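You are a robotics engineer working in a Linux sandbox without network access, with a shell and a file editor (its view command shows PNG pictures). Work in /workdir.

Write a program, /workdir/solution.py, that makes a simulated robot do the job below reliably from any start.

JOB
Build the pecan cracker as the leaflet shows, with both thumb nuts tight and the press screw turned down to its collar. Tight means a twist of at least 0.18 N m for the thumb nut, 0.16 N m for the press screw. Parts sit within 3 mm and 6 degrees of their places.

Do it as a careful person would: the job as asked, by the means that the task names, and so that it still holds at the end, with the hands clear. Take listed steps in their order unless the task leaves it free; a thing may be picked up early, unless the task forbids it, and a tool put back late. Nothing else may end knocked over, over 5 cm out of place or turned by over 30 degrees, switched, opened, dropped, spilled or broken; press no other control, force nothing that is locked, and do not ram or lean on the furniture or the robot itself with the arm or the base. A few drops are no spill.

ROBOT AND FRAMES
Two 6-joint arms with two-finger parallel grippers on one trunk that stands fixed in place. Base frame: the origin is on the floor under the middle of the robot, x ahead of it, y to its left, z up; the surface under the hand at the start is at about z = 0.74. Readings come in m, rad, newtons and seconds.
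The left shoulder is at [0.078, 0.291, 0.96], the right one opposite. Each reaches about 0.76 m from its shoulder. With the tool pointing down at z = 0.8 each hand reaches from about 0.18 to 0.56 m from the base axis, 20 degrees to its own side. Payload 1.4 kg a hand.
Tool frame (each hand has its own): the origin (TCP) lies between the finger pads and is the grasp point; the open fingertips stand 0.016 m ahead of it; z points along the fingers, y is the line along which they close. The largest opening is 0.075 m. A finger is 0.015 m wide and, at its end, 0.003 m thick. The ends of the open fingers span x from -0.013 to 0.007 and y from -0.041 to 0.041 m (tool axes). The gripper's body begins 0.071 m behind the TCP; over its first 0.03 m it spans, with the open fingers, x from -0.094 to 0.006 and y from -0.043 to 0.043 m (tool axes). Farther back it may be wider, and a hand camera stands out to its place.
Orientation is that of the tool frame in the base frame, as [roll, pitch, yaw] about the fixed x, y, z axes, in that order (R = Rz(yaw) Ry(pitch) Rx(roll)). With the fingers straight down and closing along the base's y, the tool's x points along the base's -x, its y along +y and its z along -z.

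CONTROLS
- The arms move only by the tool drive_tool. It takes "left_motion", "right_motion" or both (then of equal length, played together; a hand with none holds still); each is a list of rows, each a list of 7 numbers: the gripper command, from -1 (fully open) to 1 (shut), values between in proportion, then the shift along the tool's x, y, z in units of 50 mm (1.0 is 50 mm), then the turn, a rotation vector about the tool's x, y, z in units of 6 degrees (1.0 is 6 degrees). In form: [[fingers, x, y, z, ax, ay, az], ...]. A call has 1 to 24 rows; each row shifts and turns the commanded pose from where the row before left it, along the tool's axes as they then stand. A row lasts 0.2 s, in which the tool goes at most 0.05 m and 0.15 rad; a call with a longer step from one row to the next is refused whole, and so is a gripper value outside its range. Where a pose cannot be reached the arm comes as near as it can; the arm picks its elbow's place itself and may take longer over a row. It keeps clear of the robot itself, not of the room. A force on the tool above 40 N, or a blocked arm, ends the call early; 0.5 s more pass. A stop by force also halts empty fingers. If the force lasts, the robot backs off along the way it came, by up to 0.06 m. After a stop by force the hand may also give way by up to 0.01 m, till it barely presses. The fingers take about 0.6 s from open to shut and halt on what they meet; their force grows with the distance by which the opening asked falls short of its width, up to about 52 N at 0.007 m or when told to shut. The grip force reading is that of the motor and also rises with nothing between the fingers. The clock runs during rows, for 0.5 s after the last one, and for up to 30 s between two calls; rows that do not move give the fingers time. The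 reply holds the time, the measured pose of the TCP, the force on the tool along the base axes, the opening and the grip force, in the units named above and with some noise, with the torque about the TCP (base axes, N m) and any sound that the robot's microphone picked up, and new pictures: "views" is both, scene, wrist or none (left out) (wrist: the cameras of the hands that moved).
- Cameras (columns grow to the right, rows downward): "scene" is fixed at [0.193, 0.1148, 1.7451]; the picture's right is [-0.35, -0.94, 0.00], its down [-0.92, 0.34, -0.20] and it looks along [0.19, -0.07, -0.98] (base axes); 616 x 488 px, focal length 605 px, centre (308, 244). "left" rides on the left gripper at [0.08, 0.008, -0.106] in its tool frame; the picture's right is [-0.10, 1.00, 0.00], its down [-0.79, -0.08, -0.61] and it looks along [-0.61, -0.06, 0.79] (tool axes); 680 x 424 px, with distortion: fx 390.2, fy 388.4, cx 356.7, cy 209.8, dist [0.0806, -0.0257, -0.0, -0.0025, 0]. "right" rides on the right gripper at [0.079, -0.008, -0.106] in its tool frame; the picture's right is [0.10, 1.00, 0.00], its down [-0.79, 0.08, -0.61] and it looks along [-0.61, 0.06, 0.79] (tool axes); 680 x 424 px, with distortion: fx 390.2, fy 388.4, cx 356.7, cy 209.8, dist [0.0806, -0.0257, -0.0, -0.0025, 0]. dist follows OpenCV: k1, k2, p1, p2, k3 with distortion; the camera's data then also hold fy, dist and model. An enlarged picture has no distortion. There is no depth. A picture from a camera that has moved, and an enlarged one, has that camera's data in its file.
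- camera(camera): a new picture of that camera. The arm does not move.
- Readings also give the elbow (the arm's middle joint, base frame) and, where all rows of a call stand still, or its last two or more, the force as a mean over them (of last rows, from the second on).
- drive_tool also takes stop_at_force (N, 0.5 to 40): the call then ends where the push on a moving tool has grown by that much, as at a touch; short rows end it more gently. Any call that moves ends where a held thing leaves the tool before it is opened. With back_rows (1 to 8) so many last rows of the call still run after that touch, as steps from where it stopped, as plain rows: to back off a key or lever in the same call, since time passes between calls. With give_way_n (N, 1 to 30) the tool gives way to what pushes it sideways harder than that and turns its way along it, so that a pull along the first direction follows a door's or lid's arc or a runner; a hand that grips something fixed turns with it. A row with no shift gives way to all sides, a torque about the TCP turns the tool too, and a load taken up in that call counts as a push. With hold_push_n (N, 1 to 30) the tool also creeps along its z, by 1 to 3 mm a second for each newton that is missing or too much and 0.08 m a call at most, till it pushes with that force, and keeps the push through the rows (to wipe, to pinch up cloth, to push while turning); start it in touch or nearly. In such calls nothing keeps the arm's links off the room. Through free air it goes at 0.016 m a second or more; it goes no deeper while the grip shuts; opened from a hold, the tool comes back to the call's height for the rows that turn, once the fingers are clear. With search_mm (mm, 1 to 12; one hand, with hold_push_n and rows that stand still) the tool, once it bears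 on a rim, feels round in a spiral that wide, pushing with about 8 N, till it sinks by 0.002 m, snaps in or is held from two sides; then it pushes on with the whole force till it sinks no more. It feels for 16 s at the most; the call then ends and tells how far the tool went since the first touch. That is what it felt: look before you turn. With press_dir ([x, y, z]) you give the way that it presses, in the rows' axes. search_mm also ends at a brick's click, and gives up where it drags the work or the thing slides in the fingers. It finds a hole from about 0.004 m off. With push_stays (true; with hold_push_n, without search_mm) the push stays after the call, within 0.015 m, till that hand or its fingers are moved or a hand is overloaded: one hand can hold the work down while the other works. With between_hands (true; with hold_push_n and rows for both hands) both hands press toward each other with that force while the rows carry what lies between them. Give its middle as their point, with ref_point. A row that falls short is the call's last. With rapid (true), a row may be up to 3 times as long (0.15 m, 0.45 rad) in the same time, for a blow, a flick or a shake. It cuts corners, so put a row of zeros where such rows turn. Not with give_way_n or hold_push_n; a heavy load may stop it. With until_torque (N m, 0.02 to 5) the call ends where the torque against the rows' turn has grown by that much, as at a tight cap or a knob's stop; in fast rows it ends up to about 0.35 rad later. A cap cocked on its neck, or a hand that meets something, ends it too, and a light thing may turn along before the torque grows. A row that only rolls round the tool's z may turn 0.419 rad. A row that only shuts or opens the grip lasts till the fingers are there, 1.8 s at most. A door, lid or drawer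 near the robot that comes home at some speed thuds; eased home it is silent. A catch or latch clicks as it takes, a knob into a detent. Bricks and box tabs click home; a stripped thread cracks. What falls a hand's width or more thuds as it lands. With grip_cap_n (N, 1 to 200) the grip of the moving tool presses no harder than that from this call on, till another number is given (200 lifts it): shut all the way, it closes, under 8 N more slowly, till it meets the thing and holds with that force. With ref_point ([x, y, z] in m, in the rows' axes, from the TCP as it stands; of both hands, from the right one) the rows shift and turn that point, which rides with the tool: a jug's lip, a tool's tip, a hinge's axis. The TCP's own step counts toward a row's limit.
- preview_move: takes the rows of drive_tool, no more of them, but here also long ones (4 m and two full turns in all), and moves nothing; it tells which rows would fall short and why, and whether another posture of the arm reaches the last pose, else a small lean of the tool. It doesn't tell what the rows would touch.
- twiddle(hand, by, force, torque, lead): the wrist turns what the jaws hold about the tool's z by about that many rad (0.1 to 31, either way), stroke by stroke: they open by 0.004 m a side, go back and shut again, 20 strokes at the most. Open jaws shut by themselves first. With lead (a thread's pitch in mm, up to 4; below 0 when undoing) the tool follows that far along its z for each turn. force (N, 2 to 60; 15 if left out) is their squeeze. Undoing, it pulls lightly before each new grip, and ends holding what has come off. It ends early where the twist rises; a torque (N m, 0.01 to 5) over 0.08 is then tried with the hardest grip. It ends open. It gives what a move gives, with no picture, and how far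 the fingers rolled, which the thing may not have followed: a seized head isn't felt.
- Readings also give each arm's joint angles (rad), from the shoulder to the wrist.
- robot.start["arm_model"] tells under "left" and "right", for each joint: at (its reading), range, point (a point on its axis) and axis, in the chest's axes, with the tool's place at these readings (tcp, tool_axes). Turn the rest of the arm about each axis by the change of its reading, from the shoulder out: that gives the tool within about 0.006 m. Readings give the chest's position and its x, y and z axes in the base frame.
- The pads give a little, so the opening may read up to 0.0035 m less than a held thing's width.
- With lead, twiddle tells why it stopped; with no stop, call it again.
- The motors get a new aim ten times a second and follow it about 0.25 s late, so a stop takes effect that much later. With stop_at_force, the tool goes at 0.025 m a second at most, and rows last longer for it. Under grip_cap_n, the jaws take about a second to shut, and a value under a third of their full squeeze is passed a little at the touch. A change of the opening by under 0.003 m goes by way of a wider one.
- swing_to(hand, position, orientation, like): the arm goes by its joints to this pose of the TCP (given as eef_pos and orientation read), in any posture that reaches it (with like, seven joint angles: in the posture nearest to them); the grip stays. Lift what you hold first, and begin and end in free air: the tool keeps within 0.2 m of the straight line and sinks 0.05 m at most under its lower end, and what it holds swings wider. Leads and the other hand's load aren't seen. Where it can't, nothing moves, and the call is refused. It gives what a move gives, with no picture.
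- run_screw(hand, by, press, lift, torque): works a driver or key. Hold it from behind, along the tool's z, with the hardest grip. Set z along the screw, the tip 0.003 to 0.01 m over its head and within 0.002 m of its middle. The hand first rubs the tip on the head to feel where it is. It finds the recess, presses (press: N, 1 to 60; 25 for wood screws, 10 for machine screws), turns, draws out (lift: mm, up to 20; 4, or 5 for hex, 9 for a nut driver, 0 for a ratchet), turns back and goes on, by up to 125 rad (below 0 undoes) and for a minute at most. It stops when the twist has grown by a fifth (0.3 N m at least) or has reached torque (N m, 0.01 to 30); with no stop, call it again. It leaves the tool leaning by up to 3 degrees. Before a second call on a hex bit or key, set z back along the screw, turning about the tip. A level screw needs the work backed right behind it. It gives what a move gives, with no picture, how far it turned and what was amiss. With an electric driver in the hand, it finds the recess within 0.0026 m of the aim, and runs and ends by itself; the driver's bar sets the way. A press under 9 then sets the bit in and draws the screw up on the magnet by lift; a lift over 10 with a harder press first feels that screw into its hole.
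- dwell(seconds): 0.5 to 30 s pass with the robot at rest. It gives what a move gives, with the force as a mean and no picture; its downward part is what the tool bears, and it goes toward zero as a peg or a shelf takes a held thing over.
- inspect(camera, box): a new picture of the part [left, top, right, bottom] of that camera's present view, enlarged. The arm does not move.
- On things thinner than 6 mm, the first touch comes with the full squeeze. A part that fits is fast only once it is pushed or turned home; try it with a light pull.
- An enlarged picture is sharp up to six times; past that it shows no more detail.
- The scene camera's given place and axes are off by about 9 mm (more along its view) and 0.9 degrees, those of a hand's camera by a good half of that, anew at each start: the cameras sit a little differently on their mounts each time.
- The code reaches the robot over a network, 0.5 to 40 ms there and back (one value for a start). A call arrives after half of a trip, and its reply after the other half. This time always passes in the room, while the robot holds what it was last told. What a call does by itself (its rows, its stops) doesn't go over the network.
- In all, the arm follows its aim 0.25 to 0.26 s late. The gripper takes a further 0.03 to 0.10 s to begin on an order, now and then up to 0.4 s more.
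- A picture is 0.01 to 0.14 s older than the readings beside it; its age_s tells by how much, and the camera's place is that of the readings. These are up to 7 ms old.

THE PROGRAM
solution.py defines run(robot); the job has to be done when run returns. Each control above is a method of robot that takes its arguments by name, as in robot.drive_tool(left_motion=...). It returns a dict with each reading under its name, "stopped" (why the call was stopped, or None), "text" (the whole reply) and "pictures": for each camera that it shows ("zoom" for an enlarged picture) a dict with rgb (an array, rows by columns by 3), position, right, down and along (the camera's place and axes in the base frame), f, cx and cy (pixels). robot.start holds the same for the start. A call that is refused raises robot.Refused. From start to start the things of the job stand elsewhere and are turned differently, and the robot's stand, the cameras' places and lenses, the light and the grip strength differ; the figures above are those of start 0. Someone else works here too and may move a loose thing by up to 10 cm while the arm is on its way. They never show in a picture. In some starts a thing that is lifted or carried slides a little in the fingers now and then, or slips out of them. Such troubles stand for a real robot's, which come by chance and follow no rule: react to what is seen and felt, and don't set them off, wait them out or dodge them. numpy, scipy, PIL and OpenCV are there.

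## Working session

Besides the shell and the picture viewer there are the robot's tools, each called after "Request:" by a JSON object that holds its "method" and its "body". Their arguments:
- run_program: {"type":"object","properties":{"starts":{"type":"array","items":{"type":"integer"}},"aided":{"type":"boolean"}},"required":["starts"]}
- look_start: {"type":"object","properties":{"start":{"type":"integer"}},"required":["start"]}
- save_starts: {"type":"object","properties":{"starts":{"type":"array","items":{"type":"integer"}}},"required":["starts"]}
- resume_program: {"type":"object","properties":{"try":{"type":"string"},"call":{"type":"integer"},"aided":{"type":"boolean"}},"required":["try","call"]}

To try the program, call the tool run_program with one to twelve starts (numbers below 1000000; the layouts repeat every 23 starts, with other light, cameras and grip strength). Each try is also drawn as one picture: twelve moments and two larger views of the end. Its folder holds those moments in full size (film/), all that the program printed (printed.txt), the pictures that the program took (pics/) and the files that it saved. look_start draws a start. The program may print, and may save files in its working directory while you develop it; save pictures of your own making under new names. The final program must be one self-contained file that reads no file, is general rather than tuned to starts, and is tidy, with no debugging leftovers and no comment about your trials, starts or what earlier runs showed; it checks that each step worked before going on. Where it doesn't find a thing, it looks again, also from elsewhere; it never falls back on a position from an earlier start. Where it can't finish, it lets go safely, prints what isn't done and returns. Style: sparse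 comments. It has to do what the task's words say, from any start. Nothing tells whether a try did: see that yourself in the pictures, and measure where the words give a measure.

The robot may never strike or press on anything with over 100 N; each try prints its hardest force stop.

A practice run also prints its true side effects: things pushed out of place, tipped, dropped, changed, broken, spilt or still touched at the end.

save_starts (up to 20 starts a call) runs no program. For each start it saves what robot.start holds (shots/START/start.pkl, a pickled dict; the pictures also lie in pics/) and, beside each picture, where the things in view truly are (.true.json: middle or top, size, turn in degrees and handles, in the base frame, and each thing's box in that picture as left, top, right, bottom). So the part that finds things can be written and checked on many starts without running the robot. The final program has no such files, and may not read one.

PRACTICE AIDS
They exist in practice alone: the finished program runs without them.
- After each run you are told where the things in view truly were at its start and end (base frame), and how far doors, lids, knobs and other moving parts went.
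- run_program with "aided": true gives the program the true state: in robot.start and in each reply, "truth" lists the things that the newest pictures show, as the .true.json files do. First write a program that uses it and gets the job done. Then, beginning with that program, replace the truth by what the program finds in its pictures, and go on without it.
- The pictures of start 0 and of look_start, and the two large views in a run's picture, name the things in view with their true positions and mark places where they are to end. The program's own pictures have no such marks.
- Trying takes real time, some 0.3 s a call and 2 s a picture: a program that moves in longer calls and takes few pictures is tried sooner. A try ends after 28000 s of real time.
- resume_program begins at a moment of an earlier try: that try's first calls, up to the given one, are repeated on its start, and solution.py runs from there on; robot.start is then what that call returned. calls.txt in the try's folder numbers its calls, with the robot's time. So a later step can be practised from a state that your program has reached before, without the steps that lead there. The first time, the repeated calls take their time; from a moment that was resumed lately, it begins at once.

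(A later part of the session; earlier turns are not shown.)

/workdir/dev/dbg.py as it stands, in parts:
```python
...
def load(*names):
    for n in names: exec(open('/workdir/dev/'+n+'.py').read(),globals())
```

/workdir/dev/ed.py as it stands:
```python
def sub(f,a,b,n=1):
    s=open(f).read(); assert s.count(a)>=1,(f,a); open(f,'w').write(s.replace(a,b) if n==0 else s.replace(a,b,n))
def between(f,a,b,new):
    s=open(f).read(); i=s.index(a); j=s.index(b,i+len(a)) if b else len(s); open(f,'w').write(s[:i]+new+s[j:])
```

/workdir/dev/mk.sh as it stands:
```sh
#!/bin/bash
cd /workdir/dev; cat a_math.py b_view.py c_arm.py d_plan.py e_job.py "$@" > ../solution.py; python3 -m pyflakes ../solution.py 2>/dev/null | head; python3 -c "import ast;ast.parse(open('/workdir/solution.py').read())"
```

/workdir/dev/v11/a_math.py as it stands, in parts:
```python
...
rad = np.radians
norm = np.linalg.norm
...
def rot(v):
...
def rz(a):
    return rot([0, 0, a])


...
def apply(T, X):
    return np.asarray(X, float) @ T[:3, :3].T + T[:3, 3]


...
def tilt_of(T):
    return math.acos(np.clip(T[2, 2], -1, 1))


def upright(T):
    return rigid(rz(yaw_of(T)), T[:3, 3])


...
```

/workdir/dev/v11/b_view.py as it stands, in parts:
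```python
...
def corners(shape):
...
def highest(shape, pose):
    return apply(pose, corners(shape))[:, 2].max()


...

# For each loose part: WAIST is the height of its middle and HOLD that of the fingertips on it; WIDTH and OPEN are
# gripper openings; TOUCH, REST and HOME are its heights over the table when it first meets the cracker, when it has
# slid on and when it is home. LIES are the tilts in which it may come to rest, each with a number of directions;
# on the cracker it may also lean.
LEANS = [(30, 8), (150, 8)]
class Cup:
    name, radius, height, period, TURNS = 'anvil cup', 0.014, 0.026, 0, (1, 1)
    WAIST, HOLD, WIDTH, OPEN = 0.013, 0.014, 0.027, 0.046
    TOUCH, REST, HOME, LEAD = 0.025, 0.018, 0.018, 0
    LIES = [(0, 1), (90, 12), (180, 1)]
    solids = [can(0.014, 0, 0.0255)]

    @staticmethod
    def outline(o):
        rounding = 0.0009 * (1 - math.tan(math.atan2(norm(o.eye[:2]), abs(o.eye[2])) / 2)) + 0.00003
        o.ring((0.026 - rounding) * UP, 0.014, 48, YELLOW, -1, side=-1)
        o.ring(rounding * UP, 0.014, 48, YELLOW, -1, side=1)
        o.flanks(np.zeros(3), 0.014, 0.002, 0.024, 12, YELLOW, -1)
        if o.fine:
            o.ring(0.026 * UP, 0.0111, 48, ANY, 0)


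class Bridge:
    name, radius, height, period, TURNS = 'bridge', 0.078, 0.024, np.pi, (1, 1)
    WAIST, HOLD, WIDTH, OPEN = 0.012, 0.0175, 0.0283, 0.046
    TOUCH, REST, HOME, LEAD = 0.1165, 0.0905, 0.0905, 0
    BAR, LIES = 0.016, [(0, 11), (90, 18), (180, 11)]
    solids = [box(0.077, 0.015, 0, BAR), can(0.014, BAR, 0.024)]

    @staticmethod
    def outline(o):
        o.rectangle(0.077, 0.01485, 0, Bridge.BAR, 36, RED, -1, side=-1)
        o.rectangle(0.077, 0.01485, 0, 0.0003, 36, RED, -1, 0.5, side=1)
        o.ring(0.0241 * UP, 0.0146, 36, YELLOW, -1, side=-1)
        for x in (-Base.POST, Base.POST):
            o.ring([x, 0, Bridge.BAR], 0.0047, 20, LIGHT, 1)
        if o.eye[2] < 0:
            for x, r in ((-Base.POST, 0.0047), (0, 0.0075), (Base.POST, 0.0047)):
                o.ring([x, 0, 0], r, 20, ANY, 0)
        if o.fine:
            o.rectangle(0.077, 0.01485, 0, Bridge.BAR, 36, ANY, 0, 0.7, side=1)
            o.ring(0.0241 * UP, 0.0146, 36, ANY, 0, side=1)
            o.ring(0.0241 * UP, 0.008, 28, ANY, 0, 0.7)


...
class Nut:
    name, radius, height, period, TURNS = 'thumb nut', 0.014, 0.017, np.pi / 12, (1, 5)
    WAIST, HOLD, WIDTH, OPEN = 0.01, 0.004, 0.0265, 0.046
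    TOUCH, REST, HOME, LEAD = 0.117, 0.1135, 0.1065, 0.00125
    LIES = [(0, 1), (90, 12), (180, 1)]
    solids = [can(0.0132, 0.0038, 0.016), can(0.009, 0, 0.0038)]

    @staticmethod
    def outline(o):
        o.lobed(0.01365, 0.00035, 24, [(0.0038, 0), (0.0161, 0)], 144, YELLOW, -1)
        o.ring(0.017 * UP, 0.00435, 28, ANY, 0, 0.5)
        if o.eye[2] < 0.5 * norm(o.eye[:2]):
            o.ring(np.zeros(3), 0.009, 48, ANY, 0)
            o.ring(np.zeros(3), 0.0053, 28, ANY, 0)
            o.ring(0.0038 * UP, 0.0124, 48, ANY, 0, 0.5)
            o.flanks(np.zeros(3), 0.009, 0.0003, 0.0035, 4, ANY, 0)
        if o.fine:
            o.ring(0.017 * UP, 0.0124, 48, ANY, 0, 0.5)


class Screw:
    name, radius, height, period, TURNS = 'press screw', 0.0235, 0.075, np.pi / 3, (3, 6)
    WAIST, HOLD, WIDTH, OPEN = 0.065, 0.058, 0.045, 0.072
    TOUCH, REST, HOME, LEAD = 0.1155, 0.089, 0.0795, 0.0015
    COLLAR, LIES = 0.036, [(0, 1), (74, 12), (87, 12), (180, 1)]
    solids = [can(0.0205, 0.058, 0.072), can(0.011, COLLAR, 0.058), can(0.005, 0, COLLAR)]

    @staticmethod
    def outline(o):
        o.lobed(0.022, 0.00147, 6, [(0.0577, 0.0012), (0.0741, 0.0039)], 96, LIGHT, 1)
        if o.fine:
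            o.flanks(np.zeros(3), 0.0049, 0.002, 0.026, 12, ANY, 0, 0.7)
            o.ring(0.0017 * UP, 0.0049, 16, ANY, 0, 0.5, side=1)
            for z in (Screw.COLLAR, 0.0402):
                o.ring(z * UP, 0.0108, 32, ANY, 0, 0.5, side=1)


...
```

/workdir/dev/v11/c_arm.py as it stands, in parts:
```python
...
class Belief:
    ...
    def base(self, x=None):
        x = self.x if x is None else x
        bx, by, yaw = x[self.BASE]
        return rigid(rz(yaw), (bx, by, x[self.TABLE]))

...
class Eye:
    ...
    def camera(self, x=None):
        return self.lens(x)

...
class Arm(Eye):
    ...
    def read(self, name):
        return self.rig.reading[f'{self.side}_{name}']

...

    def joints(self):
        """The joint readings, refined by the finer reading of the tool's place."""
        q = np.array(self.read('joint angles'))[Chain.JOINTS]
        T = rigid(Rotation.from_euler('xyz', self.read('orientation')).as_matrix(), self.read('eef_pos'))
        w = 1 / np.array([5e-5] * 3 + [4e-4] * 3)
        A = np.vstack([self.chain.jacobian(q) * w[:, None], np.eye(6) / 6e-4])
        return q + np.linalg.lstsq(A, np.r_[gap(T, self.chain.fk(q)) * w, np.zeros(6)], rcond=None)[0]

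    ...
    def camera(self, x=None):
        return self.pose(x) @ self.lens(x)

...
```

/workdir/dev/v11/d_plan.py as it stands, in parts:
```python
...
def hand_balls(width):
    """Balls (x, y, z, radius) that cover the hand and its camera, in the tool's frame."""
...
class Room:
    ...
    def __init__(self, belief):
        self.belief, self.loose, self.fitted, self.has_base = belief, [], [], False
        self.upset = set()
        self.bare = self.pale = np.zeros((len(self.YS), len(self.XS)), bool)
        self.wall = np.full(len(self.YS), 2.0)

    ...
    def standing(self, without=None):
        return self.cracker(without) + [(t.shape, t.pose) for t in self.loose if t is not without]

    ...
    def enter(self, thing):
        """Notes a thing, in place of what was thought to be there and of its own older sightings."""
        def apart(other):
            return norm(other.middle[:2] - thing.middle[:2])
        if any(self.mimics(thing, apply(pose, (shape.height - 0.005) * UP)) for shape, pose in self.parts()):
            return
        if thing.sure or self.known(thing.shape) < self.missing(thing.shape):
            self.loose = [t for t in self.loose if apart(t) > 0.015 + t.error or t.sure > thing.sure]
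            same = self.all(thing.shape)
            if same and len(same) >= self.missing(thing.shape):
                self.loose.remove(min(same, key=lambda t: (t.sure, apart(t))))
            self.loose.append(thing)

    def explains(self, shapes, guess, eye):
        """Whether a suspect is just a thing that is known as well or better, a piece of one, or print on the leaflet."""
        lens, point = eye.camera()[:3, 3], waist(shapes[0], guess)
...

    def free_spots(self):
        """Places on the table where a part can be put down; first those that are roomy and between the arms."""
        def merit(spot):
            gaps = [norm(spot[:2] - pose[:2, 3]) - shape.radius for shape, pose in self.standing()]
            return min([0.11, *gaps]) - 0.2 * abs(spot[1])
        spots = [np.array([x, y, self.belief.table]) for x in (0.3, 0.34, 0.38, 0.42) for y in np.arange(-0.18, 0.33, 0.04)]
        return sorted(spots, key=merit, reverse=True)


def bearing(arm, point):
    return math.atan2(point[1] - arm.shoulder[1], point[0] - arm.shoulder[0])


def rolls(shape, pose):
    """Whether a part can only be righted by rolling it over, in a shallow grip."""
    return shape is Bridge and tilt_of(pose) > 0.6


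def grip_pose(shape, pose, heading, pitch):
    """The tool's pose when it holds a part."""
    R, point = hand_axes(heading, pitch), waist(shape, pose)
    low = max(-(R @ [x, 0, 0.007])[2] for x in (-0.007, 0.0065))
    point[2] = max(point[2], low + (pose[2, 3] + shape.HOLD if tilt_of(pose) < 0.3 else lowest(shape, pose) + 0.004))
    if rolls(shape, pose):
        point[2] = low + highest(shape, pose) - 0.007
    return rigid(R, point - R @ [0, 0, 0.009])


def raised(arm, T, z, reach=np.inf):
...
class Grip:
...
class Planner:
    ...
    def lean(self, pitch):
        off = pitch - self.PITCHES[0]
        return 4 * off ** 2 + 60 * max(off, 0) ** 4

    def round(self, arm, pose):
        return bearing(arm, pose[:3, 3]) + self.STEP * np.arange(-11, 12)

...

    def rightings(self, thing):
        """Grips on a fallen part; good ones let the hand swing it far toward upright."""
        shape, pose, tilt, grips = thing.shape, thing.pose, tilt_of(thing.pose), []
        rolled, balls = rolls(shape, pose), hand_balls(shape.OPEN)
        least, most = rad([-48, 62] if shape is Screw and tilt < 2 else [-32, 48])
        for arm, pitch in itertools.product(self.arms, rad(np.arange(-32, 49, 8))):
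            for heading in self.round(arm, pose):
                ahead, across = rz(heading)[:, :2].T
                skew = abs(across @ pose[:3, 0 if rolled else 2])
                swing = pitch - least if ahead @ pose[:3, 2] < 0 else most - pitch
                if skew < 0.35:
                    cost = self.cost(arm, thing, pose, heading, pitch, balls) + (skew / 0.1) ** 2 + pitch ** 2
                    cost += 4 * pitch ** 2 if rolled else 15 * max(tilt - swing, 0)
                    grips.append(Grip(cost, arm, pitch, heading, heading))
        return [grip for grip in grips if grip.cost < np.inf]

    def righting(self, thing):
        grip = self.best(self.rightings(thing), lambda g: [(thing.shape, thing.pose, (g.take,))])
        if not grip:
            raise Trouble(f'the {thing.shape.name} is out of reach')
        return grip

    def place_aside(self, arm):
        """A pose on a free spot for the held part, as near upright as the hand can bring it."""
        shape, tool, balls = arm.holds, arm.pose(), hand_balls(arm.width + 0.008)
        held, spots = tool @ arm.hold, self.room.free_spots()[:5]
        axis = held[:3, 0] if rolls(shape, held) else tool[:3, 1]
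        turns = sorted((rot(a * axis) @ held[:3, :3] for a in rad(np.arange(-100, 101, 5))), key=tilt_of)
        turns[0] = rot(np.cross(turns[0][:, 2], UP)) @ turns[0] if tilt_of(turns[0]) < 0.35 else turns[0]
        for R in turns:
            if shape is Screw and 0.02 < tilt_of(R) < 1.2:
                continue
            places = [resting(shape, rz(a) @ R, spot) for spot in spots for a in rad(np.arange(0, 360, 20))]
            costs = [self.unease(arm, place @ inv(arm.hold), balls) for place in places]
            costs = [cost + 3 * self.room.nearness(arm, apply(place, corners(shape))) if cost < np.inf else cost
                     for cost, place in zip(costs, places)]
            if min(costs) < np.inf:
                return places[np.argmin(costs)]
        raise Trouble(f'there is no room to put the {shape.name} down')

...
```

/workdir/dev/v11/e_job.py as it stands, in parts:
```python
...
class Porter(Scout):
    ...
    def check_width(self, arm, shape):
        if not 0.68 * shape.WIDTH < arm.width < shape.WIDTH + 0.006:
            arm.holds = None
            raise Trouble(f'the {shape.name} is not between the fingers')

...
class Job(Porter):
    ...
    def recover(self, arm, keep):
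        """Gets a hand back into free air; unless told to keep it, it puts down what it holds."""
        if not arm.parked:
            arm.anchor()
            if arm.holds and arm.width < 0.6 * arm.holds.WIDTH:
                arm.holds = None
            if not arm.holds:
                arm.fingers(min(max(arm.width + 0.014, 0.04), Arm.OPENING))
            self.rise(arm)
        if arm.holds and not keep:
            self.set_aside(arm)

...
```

View /tmp/m45.png

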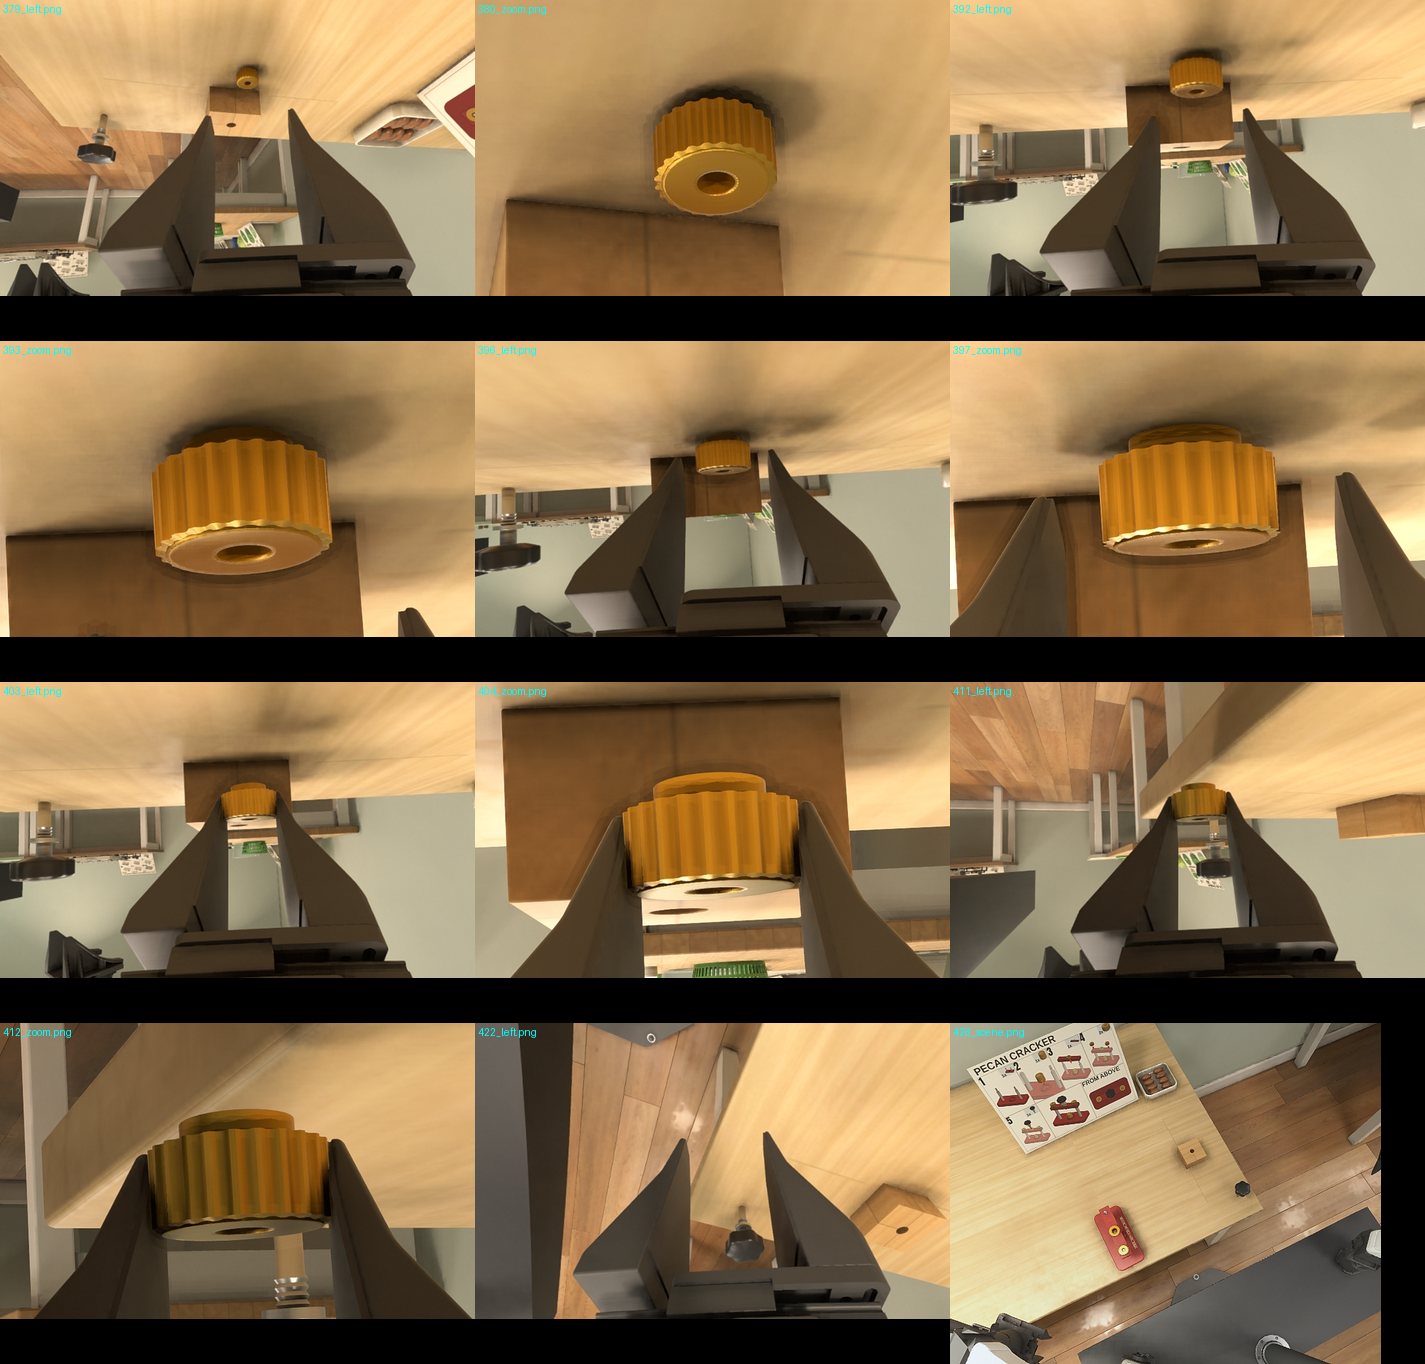

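View /tmp/m72.png

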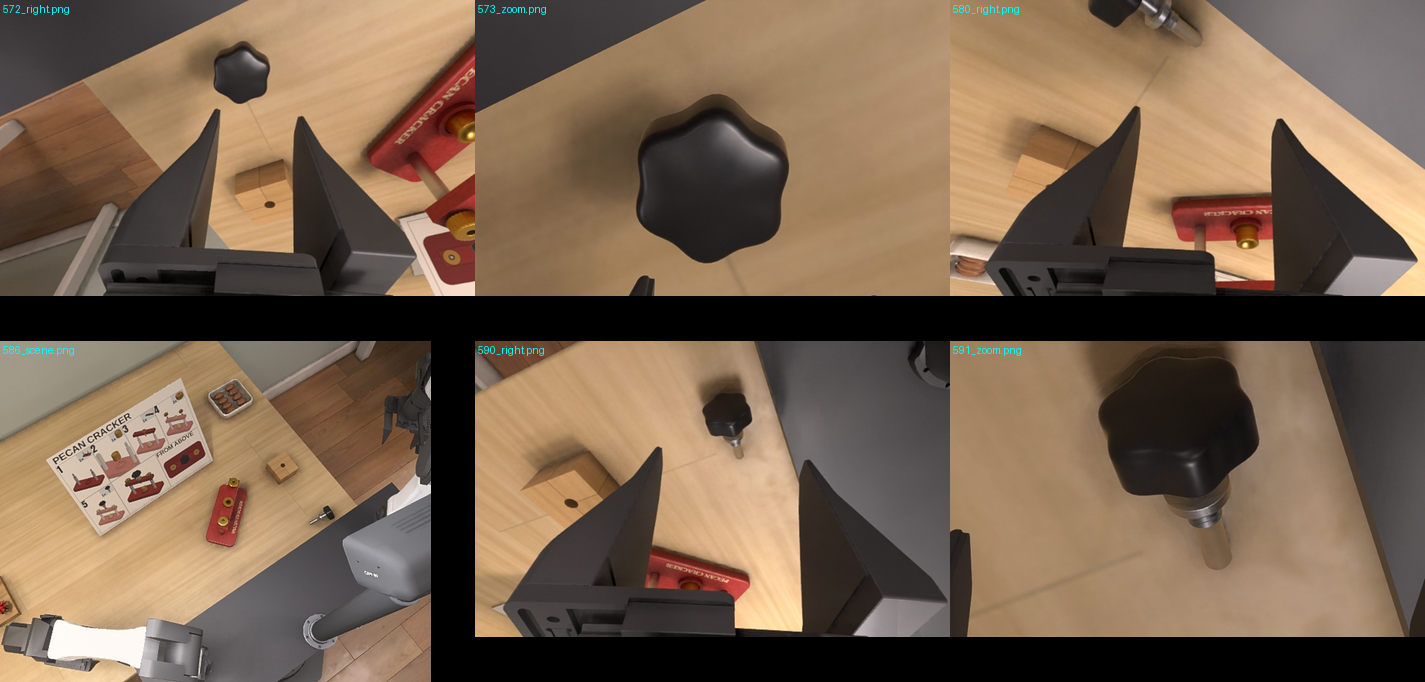

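```bash
cd /workdir; cp solution.py dev/clean_v11.py; grep -l "screw is not where" runs/*/printed.txt; cat > solution.py <<'E'
import numpy as np
from scipy.spatial.transform import Rotation
def run(robot):
    r = robot.start
    def show(r):
        p = robot.camera(camera='right')
        print(r['clock'], r['right_eef_pos'], r['right_joint angles'], r['right_gripper_width'], [(t['centre'], t['tilt']) for t in p.get('truth', []) if 'screw' in t['name']], r['stopped'])
    print(r['text'][:600])
    show(r)
    for k in range(4):
        R = Rotation.from_euler('xyz', r['right_orientation']).as_matrix()
        d = R.T @ [0, 0, -0.008] / 0.05
        r = robot.drive_tool(right_motion=[[-0.92, *d, 0, 0, 0]] * 2)
        show(r)
    r = robot.dwell(seconds=2); show(r)
E
sed -n 300,325p dev/e_job.py
```

```text
runs/024_start7/printed.txt
runs/036_start0/printed.txt
runs/049_start72/printed.txt
        def hidden(T):
            return self.room.hides(arm, T, thing.middle, thing)

        def look(span):
            seen = self.identify(arm, arm.view(self.room.around(arm, thing)), [shape], thing.pose, span)
            if seen:
                thing.pose = seen.pose
            elif span:
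                self.room.loose.remove(thing)
                raise Trouble(f'the {shape.name} is not where it was')

        clear = highest(shape, thing.pose) - tool(0)[2, 3] + Fingers.END + 0.013
        arm.fingers(shape.OPEN)
        if thing.eye is not arm or hidden(tool(clear)):
            self.overlook(arm, thing.middle, grip.take, thing)
            look(0.02)
        self.travel(arm, tool(clear))
        if not hidden(tool(clear)):
            look(0.012)
        arm.settle(tool(clear), slack=(0.002, 0.004, 0.03, 0.08), tries=3)
        arm.glide(tool(0.003), 0.006)
        if not hidden(tool(0)):
            look(0)
        for up in (0, 0.005):
            if arm.settle(tool(up), slack=(0.0008, 0.0008, 0.01, 0.03), tries=5) > 7:
                raise Trouble(f'the fingers do not get round the {shape.name}')
```

Request:
{"method": "resume_program", "body": {"try": "049_start72", "call": 526, "aided": true}}

```text
start 72: the program ran to its end; ended at 881 s after 11 calls; force stops 0; side effects: none; picture: runs/050_start72/film.png
truly, at the start (base frame, m): cracker base middle [0.376, -0.011, 0.798], turned -49.0 degrees; anvil cup middle [0.201, 0.083, 0.753], turned 128.0 degrees; cracker bridge middle [0.443, 0.167, 0.752], turned -139.0 degrees; thumb nut middle [0.526, -0.187, 0.748], turned -115.0 degrees; thumb nut middle [0.205, -0.056, 0.748], turned 88.0 degrees; press screw middle [0.217, -0.194, 0.777], turned 120.0 degrees; oak block middle [0.405, -0.24, 0.76], turned -90.0 degrees; cracker leaflet middle [0.639, 0.132, 0.873], turned -87.0 degrees; whole pecan middle [0.668, -0.229, 0.755], turned -4.0 degrees; whole pecan middle [0.689, -0.231, 0.754], turned 2.0 degrees
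truly, at the end (base frame, m): cracker base middle [0.376, -0.011, 0.798], turned -49.0 degrees; anvil cup middle [0.377, -0.011, 0.771], turned 134.0 degrees; cracker bridge middle [0.377, -0.012, 0.843], turned -49.0 degrees; thumb nut middle [0.415, -0.057, 0.855], turned -23.0 degrees; thumb nut middle [0.337, 0.034, 0.855], turned 142.0 degrees; press screw middle [0.21, -0.238, 0.756], turned 150.0 degrees; oak block middle [0.405, -0.24, 0.76], turned -90.0 degrees; berry sprig middle [0.488, 0.656, 0.786], turned -90.0 degrees
clock: 874.3
left_eef_pos: [0.2149, 0.4648, 0.962]
left_orientation: [-3.14, -0.037, -2.292]
left_contact_force: [0.0, 0.1, 0.0]
left_torque: [-0.02, -0.04, -0.01]
left_gripper_width: 0.0408
left_gripper_force: 0.1
left_joint angles: [-0.824, 0.028, 0.0, 1.874, 1.274, 1.569, 0.026]
left_elbow: [0.0782, 0.32, 1.2247]
right_eef_pos: [0.217, -0.1917, 0.9087]
right_orientation: [3.138, 0.131, -2.597]
right_contact_force: [1.5, 0.3, 0.6]
right_torque: [-0.01, -0.02, 0.02]
right_gripper_width: 0.072
right_gripper_force: 0.0
right_joint angles: [0.593, -0.232, 0.0, 2.302, 0.941, 1.573, 0.049]
right_e
874.3 [0.217, -0.1917, 0.9087] [0.593, -0.232, 0.0, 2.302, 0.941, 1.573, 0.049] 0.072 [([0.217, -0.194, 0.777], 0)] None
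875.3 [0.2174, -0.1914, 0.8984] [0.595, -0.23, 0.0, 2.34, 0.888, 1.573, 0.049] 0.072 [([0.217, -0.194, 0.777], 0)] None
876.2 [0.218, -0.1907, 0.8823] [0.595, -0.199, 0.0, 2.386, 0.817, 1.574, 0.051] 0.072 [([0.215, -0.203, 0.767], 72)] None
877.2 [0.2182, -0.1904, 0.8666] [0.595, -0.169, 0.0, 2.429, 0.744, 1.574, 0.051] 0.072 [([0.21, -0.238, 0.756], 72)] None
878.2 [0.2181, -0.1904, 0.8503] [0.595, -0.131, 0.0, 2.471, 0.665, 1.574, 0.051] 0.072 [([0.21, -0.238, 0.756], 72)] None
880.7 [0.2202, -0.1893, 0.8501] [0.595, -0.131, 0.0, 2.471, 0.654, 1.574, 0.051] 0.072 [([0.21, -0.238, 0.756], 72)] None
```

```bash
cd /workdir/dev; cp clean_v11.py ../solution.py; cat ed.py; python3 - <<'E'
exec(open('ed.py').read())
# shapes
sub('b_view.py', '''# For each loose part: WAIST is the height of its middle and HOLD that of the fingertips on it; WIDTH and OPEN are
# gripper openings; TOUCH, REST and HOME are its heights over the table when it first meets the cracker, when it has
# slid on and when it is home. LIES are the tilts in which it may come to rest, each with a number of directions;
# on the cracker it may also lean.''', '''# For each loose part: WAIST is the height of its middle and HOLD that of the fingertips on it; WIDTH, ENDWISE and OPEN
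# are gripper openings; TOUCH, REST and HOME are its heights over the table when it first meets the cracker, when it has
# slid on and when it is home. LIES are the tilts in which it may come to rest, each with a number of directions;
# on the cracker it may also lean.''')
sub('b_view.py', 'WAIST, HOLD, WIDTH, OPEN = 0.013, 0.014, 0.027, 0.046', 'WAIST, HOLD, WIDTH, ENDWISE, OPEN = 0.013, 0.014, 0.027, 0.022, 0.046')
sub('b_view.py', 'WAIST, HOLD, WIDTH, OPEN = 0.012, 0.0175, 0.0283, 0.046', 'WAIST, HOLD, WIDTH, ENDWISE, OPEN = 0.012, 0.0175, 0.0283, 0.024, 0.046')
sub('b_view.py', 'WAIST, HOLD, WIDTH, OPEN = 0.01, 0.004, 0.0265, 0.046', 'WAIST, HOLD, WIDTH, ENDWISE, OPEN = 0.01, 0.004, 0.0265, 0.014, 0.046')
sub('b_view.py', 'WAIST, HOLD, WIDTH, OPEN = 0.065, 0.058, 0.045, 0.072', 'WAIST, HOLD, WIDTH, ENDWISE, OPEN = 0.065, 0.058, 0.045, 0.015, 0.072')
# arm
sub('c_arm.py', '''    def joints(self):
''', '''    def due_width(self, shape):
        return shape.ENDWISE if self.holds and abs(self.hold[1, 2]) > 0.7 else shape.WIDTH

    def joints(self):
''')
sub('e_job.py', 'if not 0.68 * shape.WIDTH < arm.width', 'if not 0.68 * arm.due_width(shape) < arm.width')
sub('e_job.py', 'arm.width < 0.6 * arm.holds.WIDTH', 'arm.width < 0.6 * arm.due_width(arm.holds)')
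# room
sub('d_plan.py', '        self.upset = set()\n', '        self.upset, self.footing = set(), []\n')
sub('d_plan.py', '''            self.loose.append(thing)
''', '''            self.loose.append(thing)
        if thing.sure and thing.shape not in (Block, *self.upset):
            self.footing.append(thing.pose[:3, 3])
''')
between('d_plan.py', '    def free_spots(self):', '\n\ndef bearing(', '''    def free_spots(self):
        """Places where a part can be put down; first those that are roomy and between the arms.
        The table is only known to be there between the places where things have stood."""
        table = cv2.convexHull(np.float32([*self.footing, *apply(self.belief.base(), corners(Base))])[:, :2].copy())

        def merit(spot):
            gaps = [norm(spot[:2] - pose[:2, 3]) - shape.radius for shape, pose in self.standing()]
            inset = cv2.pointPolygonTest(table, spot[:2].tolist(), True)
            return inset > 0.005, min([0.11, *gaps]) - 0.2 * abs(spot[1]) - max(spot[0] - 0.42, 0) + min(inset, 0.04)
        spots = [np.array([x, y, self.belief.table]) for x in np.arange(0.3, 0.52, 0.03) for y in np.arange(-0.2, 0.4, 0.03)]
        return sorted(spots, key=merit, reverse=True)
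''')
sub('d_plan.py', '''        point[2] = low + highest(shape, pose) - 0.007
''', '''        point[2] = low + highest(shape, pose) - 0.007
    if shape is Screw and abs(R[:, 1] @ pose[:3, 2]) > 0.7:
        point[2] += low + 0.0115
''')
between('d_plan.py', '    def rightings(self, thing):', '    def righting(self', '''    def rightings(self, thing):
        """Grips on a fallen part; good ones let the hand swing it far toward upright.
        One that has rolled against something can still be taken by its ends and laid elsewhere."""
        shape, pose, tilt, grips = thing.shape, thing.pose, tilt_of(thing.pose), []
        rolled, balls = rolls(shape, pose), hand_balls(shape.OPEN)
        least, most = rad([-48, 62] if shape is Screw and tilt < 2 else [-32, 48])
        for arm, pitch in itertools.product(self.arms, rad(np.arange(-32, 49, 8))):
            for heading in self.round(arm, pose):
                ahead, across = rz(heading)[:, :2].T
                skew, along = abs(across @ pose[:3, 0 if rolled else 2]), ahead @ pose[:3, 2]
                swing = pitch - least if along < 0 else most - pitch
                if skew < 0.35:
                    cost = (skew / 0.1) ** 2 + (4 * pitch ** 2 if rolled else 15 * max(tilt - swing, 0))
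                elif skew > 0.9 and shape is not Bridge:
                    cost = (along / 0.1) ** 2 + 22
                else:
                    continue
                cost += self.cost(arm, thing, pose, heading, pitch, balls) + pitch ** 2
                grips.append(Grip(cost, arm, pitch, heading, heading))
        return [grip for grip in grips if grip.cost < np.inf]

''')
sub('d_plan.py', '''        turns = sorted((rot(a * axis) @ held[:3, :3] for a in rad(np.arange(-100, 101, 5))), key=tilt_of)
''', '''        turns = sorted((rot(a * axis) @ held[:3, :3] for a in rad(np.arange(-100, 101, 5))),
                       key=lambda R: tilt_of(R) - 0.2 * tilt_of(R @ arm.hold[:3, :3].T))
''')
E
./mk.sh; diff clean_v11.py ../solution.py | head -150; cat ex.py | head -30; ls ../runs/048_start29 | head -30; python3 -c "
import pickle; d=pickle.load(open('layouts.pkl','rb')); print(type(d), len(d)); print(d[0] if 0 in d or isinstance(d,list) else list(d.items())[0])" | cut -c1-1200
```

```text
def sub(f,a,b,n=1):
    s=open(f).read(); assert s.count(a)>=1,(f,a); open(f,'w').write(s.replace(a,b) if n==0 else s.replace(a,b,n))
def between(f,a,b,new):
    s=open(f).read(); i=s.index(a); j=s.index(b,i+len(a)) if b else len(s); open(f,'w').write(s[:i]+new+s[j:])
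412,413c412,413
< # For each loose part: WAIST is the height of its middle and HOLD that of the fingertips on it; WIDTH and OPEN are
< # gripper openings; TOUCH, REST and HOME are its heights over the table when it first meets the cracker, when it has
---
> # For each loose part: WAIST is the height of its middle and HOLD that of the fingertips on it; WIDTH, ENDWISE and OPEN
> # are gripper openings; TOUCH, REST and HOME are its heights over the table when it first meets the cracker, when it has
421c421
<     WAIST, HOLD, WIDTH, OPEN = 0.013, 0.014, 0.027, 0.046
---
>     WAIST, HOLD, WIDTH, ENDWISE, OPEN = 0.013, 0.014, 0.027, 0.022, 0.046
438c438
<     WAIST, HOLD, WIDTH, OPEN = 0.012, 0.0175, 0.0283, 0.046
---
>     WAIST, HOLD, WIDTH, ENDWISE, OPEN = 0.012, 0.0175, 0.0283, 0.024, 0.046
470c470
<     WAIST, HOLD, WIDTH, OPEN = 0.01, 0.004, 0.0265, 0.046
---
>     WAIST, HOLD, WIDTH, ENDWISE, OPEN = 0.01, 0.004, 0.0265, 0.014, 0.046
490c490
<     WAIST, HOLD, WIDTH, OPEN = 0.065, 0.058, 0.045, 0.072
---
>     WAIST, HOLD, WIDTH, ENDWISE, OPEN = 0.065, 0.058, 0.045, 0.015, 0.072
892a893,895
>     def due_width(self, shape):
>         return shape.ENDWISE if self.holds and abs(self.hold[1, 2]) > 0.7 else shape.WIDTH
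> 
1177c1180
<         self.upset = set()
---
>         self.upset, self.footing = set(), []
1235a1239,1240
>         if thing.sure and thing.shape not in (Block, *self.upset):
>             self.footing.append(thing.pose[:3, 3])
1308c1313,1316
<         """Places on the table where a part can be put down; first those that are roomy and between the arms."""
---
>         """Places where a part can be put down; first those that are roomy and between the arms.
>         The table is only known to be there between the places where things have stood."""
>         table = cv2.convexHull(np.float32([*self.footing, *apply(self.belief.base(), corners(Base))])[:, :2].copy())
> 
1311,1312c1319,1321
<             return min([0.11, *gaps]) - 0.2 * abs(spot[1])
<         spots = [np.array([x, y, self.belief.table]) for x in (0.3, 0.34, 0.38, 0.42) for y in np.arange(-0.18, 0.33, 0.04)]
---
>             inset = cv2.pointPolygonTest(table, spot[:2].tolist(), True)
>             return inset > 0.005, min([0.11, *gaps]) - 0.2 * abs(spot[1]) - max(spot[0] - 0.42, 0) + min(inset, 0.04)
>         spots = [np.array([x, y, self.belief.table]) for x in np.arange(0.3, 0.52, 0.03) for y in np.arange(-0.2, 0.4, 0.03)]
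1331a1341,1342
>     if shape is Screw and abs(R[:, 1] @ pose[:3, 2]) > 0.7:
>         point[2] += low + 0.0115
1445c1456,1457
<         """Grips on a fallen part; good ones let the hand swing it far toward upright."""
---
>         """Grips on a fallen part; good ones let the hand swing it far toward upright.
>         One that has rolled against something can still be taken by its ends and laid elsewhere."""
1452,1453c1464,1465
<                 skew = abs(across @ pose[:3, 0 if rolled else 2])
<                 swing = pitch - least if ahead @ pose[:3, 2] < 0 else most - pitch
---
>                 skew, along = abs(across @ pose[:3, 0 if rolled else 2]), ahead @ pose[:3, 2]
>                 swing = pitch - least if along < 0 else most - pitch
1455,1457c1467,1473
<                     cost = self.cost(arm, thing, pose, heading, pitch, balls) + (skew / 0.1) ** 2 + pitch ** 2
<                     cost += 4 * pitch ** 2 if rolled else 15 * max(tilt - swing, 0)
<                     grips.append(Grip(cost, arm, pitch, heading, heading))
---
>                     cost = (skew / 0.1) ** 2 + (4 * pitch ** 2 if rolled else 15 * max(tilt - swing, 0))
>                 elif skew > 0.9 and shape is not Bridge:
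>                     cost = (along / 0.1) ** 2 + 22
>                 else:
>                     continue
>                 cost += self.cost(arm, thing, pose, heading, pitch, balls) + pitch ** 2
>                 grips.append(Grip(cost, arm, pitch, heading, heading))
1471c1487,1488
<         turns = sorted((rot(a * axis) @ held[:3, :3] for a in rad(np.arange(-100, 101, 5))), key=tilt_of)
---
>         turns = sorted((rot(a * axis) @ held[:3, :3] for a in rad(np.arange(-100, 101, 5))),
>                        key=lambda R: tilt_of(R) - 0.2 * tilt_of(R @ arm.hold[:3, :3].T))
1865c1882
<         if not 0.68 * shape.WIDTH < arm.width < shape.WIDTH + 0.006:
---
>         if not 0.68 * arm.due_width(shape) < arm.width < shape.WIDTH + 0.006:
2139c2156
<             if arm.holds and arm.width < 0.6 * arm.holds.WIDTH:
---
>             if arm.holds and arm.width < 0.6 * arm.due_width(arm.holds):
exec(open('/workdir/dev/ld.py').read())
import json,sys
def picture(run,call):
    d=glob.glob(f'/workdir/runs/{run}')+glob.glob(f'/workdir/runs/{run}_*'); d=d[0]
    cs=[int(l.split()[0]) for l in open(d+'/calls.txt') if l.split()[-1] in('camera','inspect')]
    fs=sorted((p for p in glob.glob(d+'/pics/*.png') if '/000_' not in p),key=lambda p:int(p.split('/')[-1].split('_')[0])); f=fs[cs.index(call)-len(cs)]
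    j=json.load(open(f[:-4]+'.json')); j['rgb']=cv2.imread(f)[...,::-1]; return j
def load_exam(run,e):
    vs=[View(picture(run,e[k])) for k in('view','zoom')]
    for v in vs: v.blockers=[(globals()[s] if isinstance(s,str) else Fingers(s),p) for s,p in e['blockers']]
    return vs
def show(run,calls,out='/tmp/m.png',sc=1):
    E=log(run)['exam']; ims=[]
    for c in calls:
        e=[e for e in E if e['zoom']==c][0]; v,z=load_exam(run,e); 
        f=Fit(z,e['M'],[(globals()[e['shape']],np.eye(4))],[1e-6]*6,(3,)); ims.append(overlay(z,f))
    h=min(i.shape[0] for i in ims); cv2.imwrite(out,cv2.resize(np.hstack([i[:h] for i in ims]),None,fx=sc,fy=sc))
if __name__=='__main__' and len(sys.argv)>2: show(sys.argv[1],[int(a) for a in sys.argv[2:]])
calls.txt
film
film.png
log.pkl
pics
printed.txt
solution.py
state_127.pkl
state_146.pkl
state_175.pkl
state_197.pkl
state_229.pkl
state_359.pkl
state_433.pkl
state_459.pkl
state_622.pkl
state_684.pkl
state_71.pkl
state_713.pkl
state_95.pkl
trace.txt
<class 'dict'> 12
[{'name': 'cracker base', 'centre': [0.471, 0.098, 0.798], 'size': [0.19, 0.088, 0.117], 'yaw': -101.0, 'tilt': 0, 'foot_top_z': [0.74, 0.857], 'box': [227, 162, 403, 283]}, {'name': 'anvil cup', 'centre': [0.337, 0.141, 0.753], 'size': [0.028, 0.028, 0.026], 'yaw': 105.0, 'tilt': 0, 'foot_top_z': [0.74, 0.766], 'box': [313, 58, 347, 100]}, {'name': 'cracker bridge', 'centre': [0.448, 0.326, 0.752], 'size': [0.154, 0.03, 0.024], 'yaw': 106.0, 'tilt': 0, 'foot_top_z': [0.74, 0.764], 'box': [449, 121, 621, 189]}, {'name': 'thumb nut', 'centre': [0.237, -0.135, 0.748], 'size': [0.028, 0.028, 0.017], 'yaw': -167.0, 'tilt': 0, 'foot_top_z': [0.74, 0.757]}, {'name': 'thumb nut', 'centre': [0.29, -0.171, 0.748], 'size': [0.028, 0.028, 0.017], 'yaw': -50.0, 'tilt': 0, 'foot_top_z':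 [0.74, 0.757]}, {'name': 'press screw', 'centre': [0.28, -0.006, 0.777], 'size': [0.047, 0.047, 0.075], 'yaw': 147.0, 'tilt': 0, 'foot_top_z': [0.74, 0.815], 'box': [53, 2, 149, 84]}, {'name': 'oak block', 'centre': [0.405, -0.19, 0.76], 'size': [0.07, 0.07, 0.04], 'yaw': -90.0, 'tilt': 0, 'foot_top_z': [0.74, 0.78], 'box': [-2, 138, 76, 224]}, {'name': 'cracker leaflet', 'centre': [0.709, 0.162, 0.873], 'size':
```

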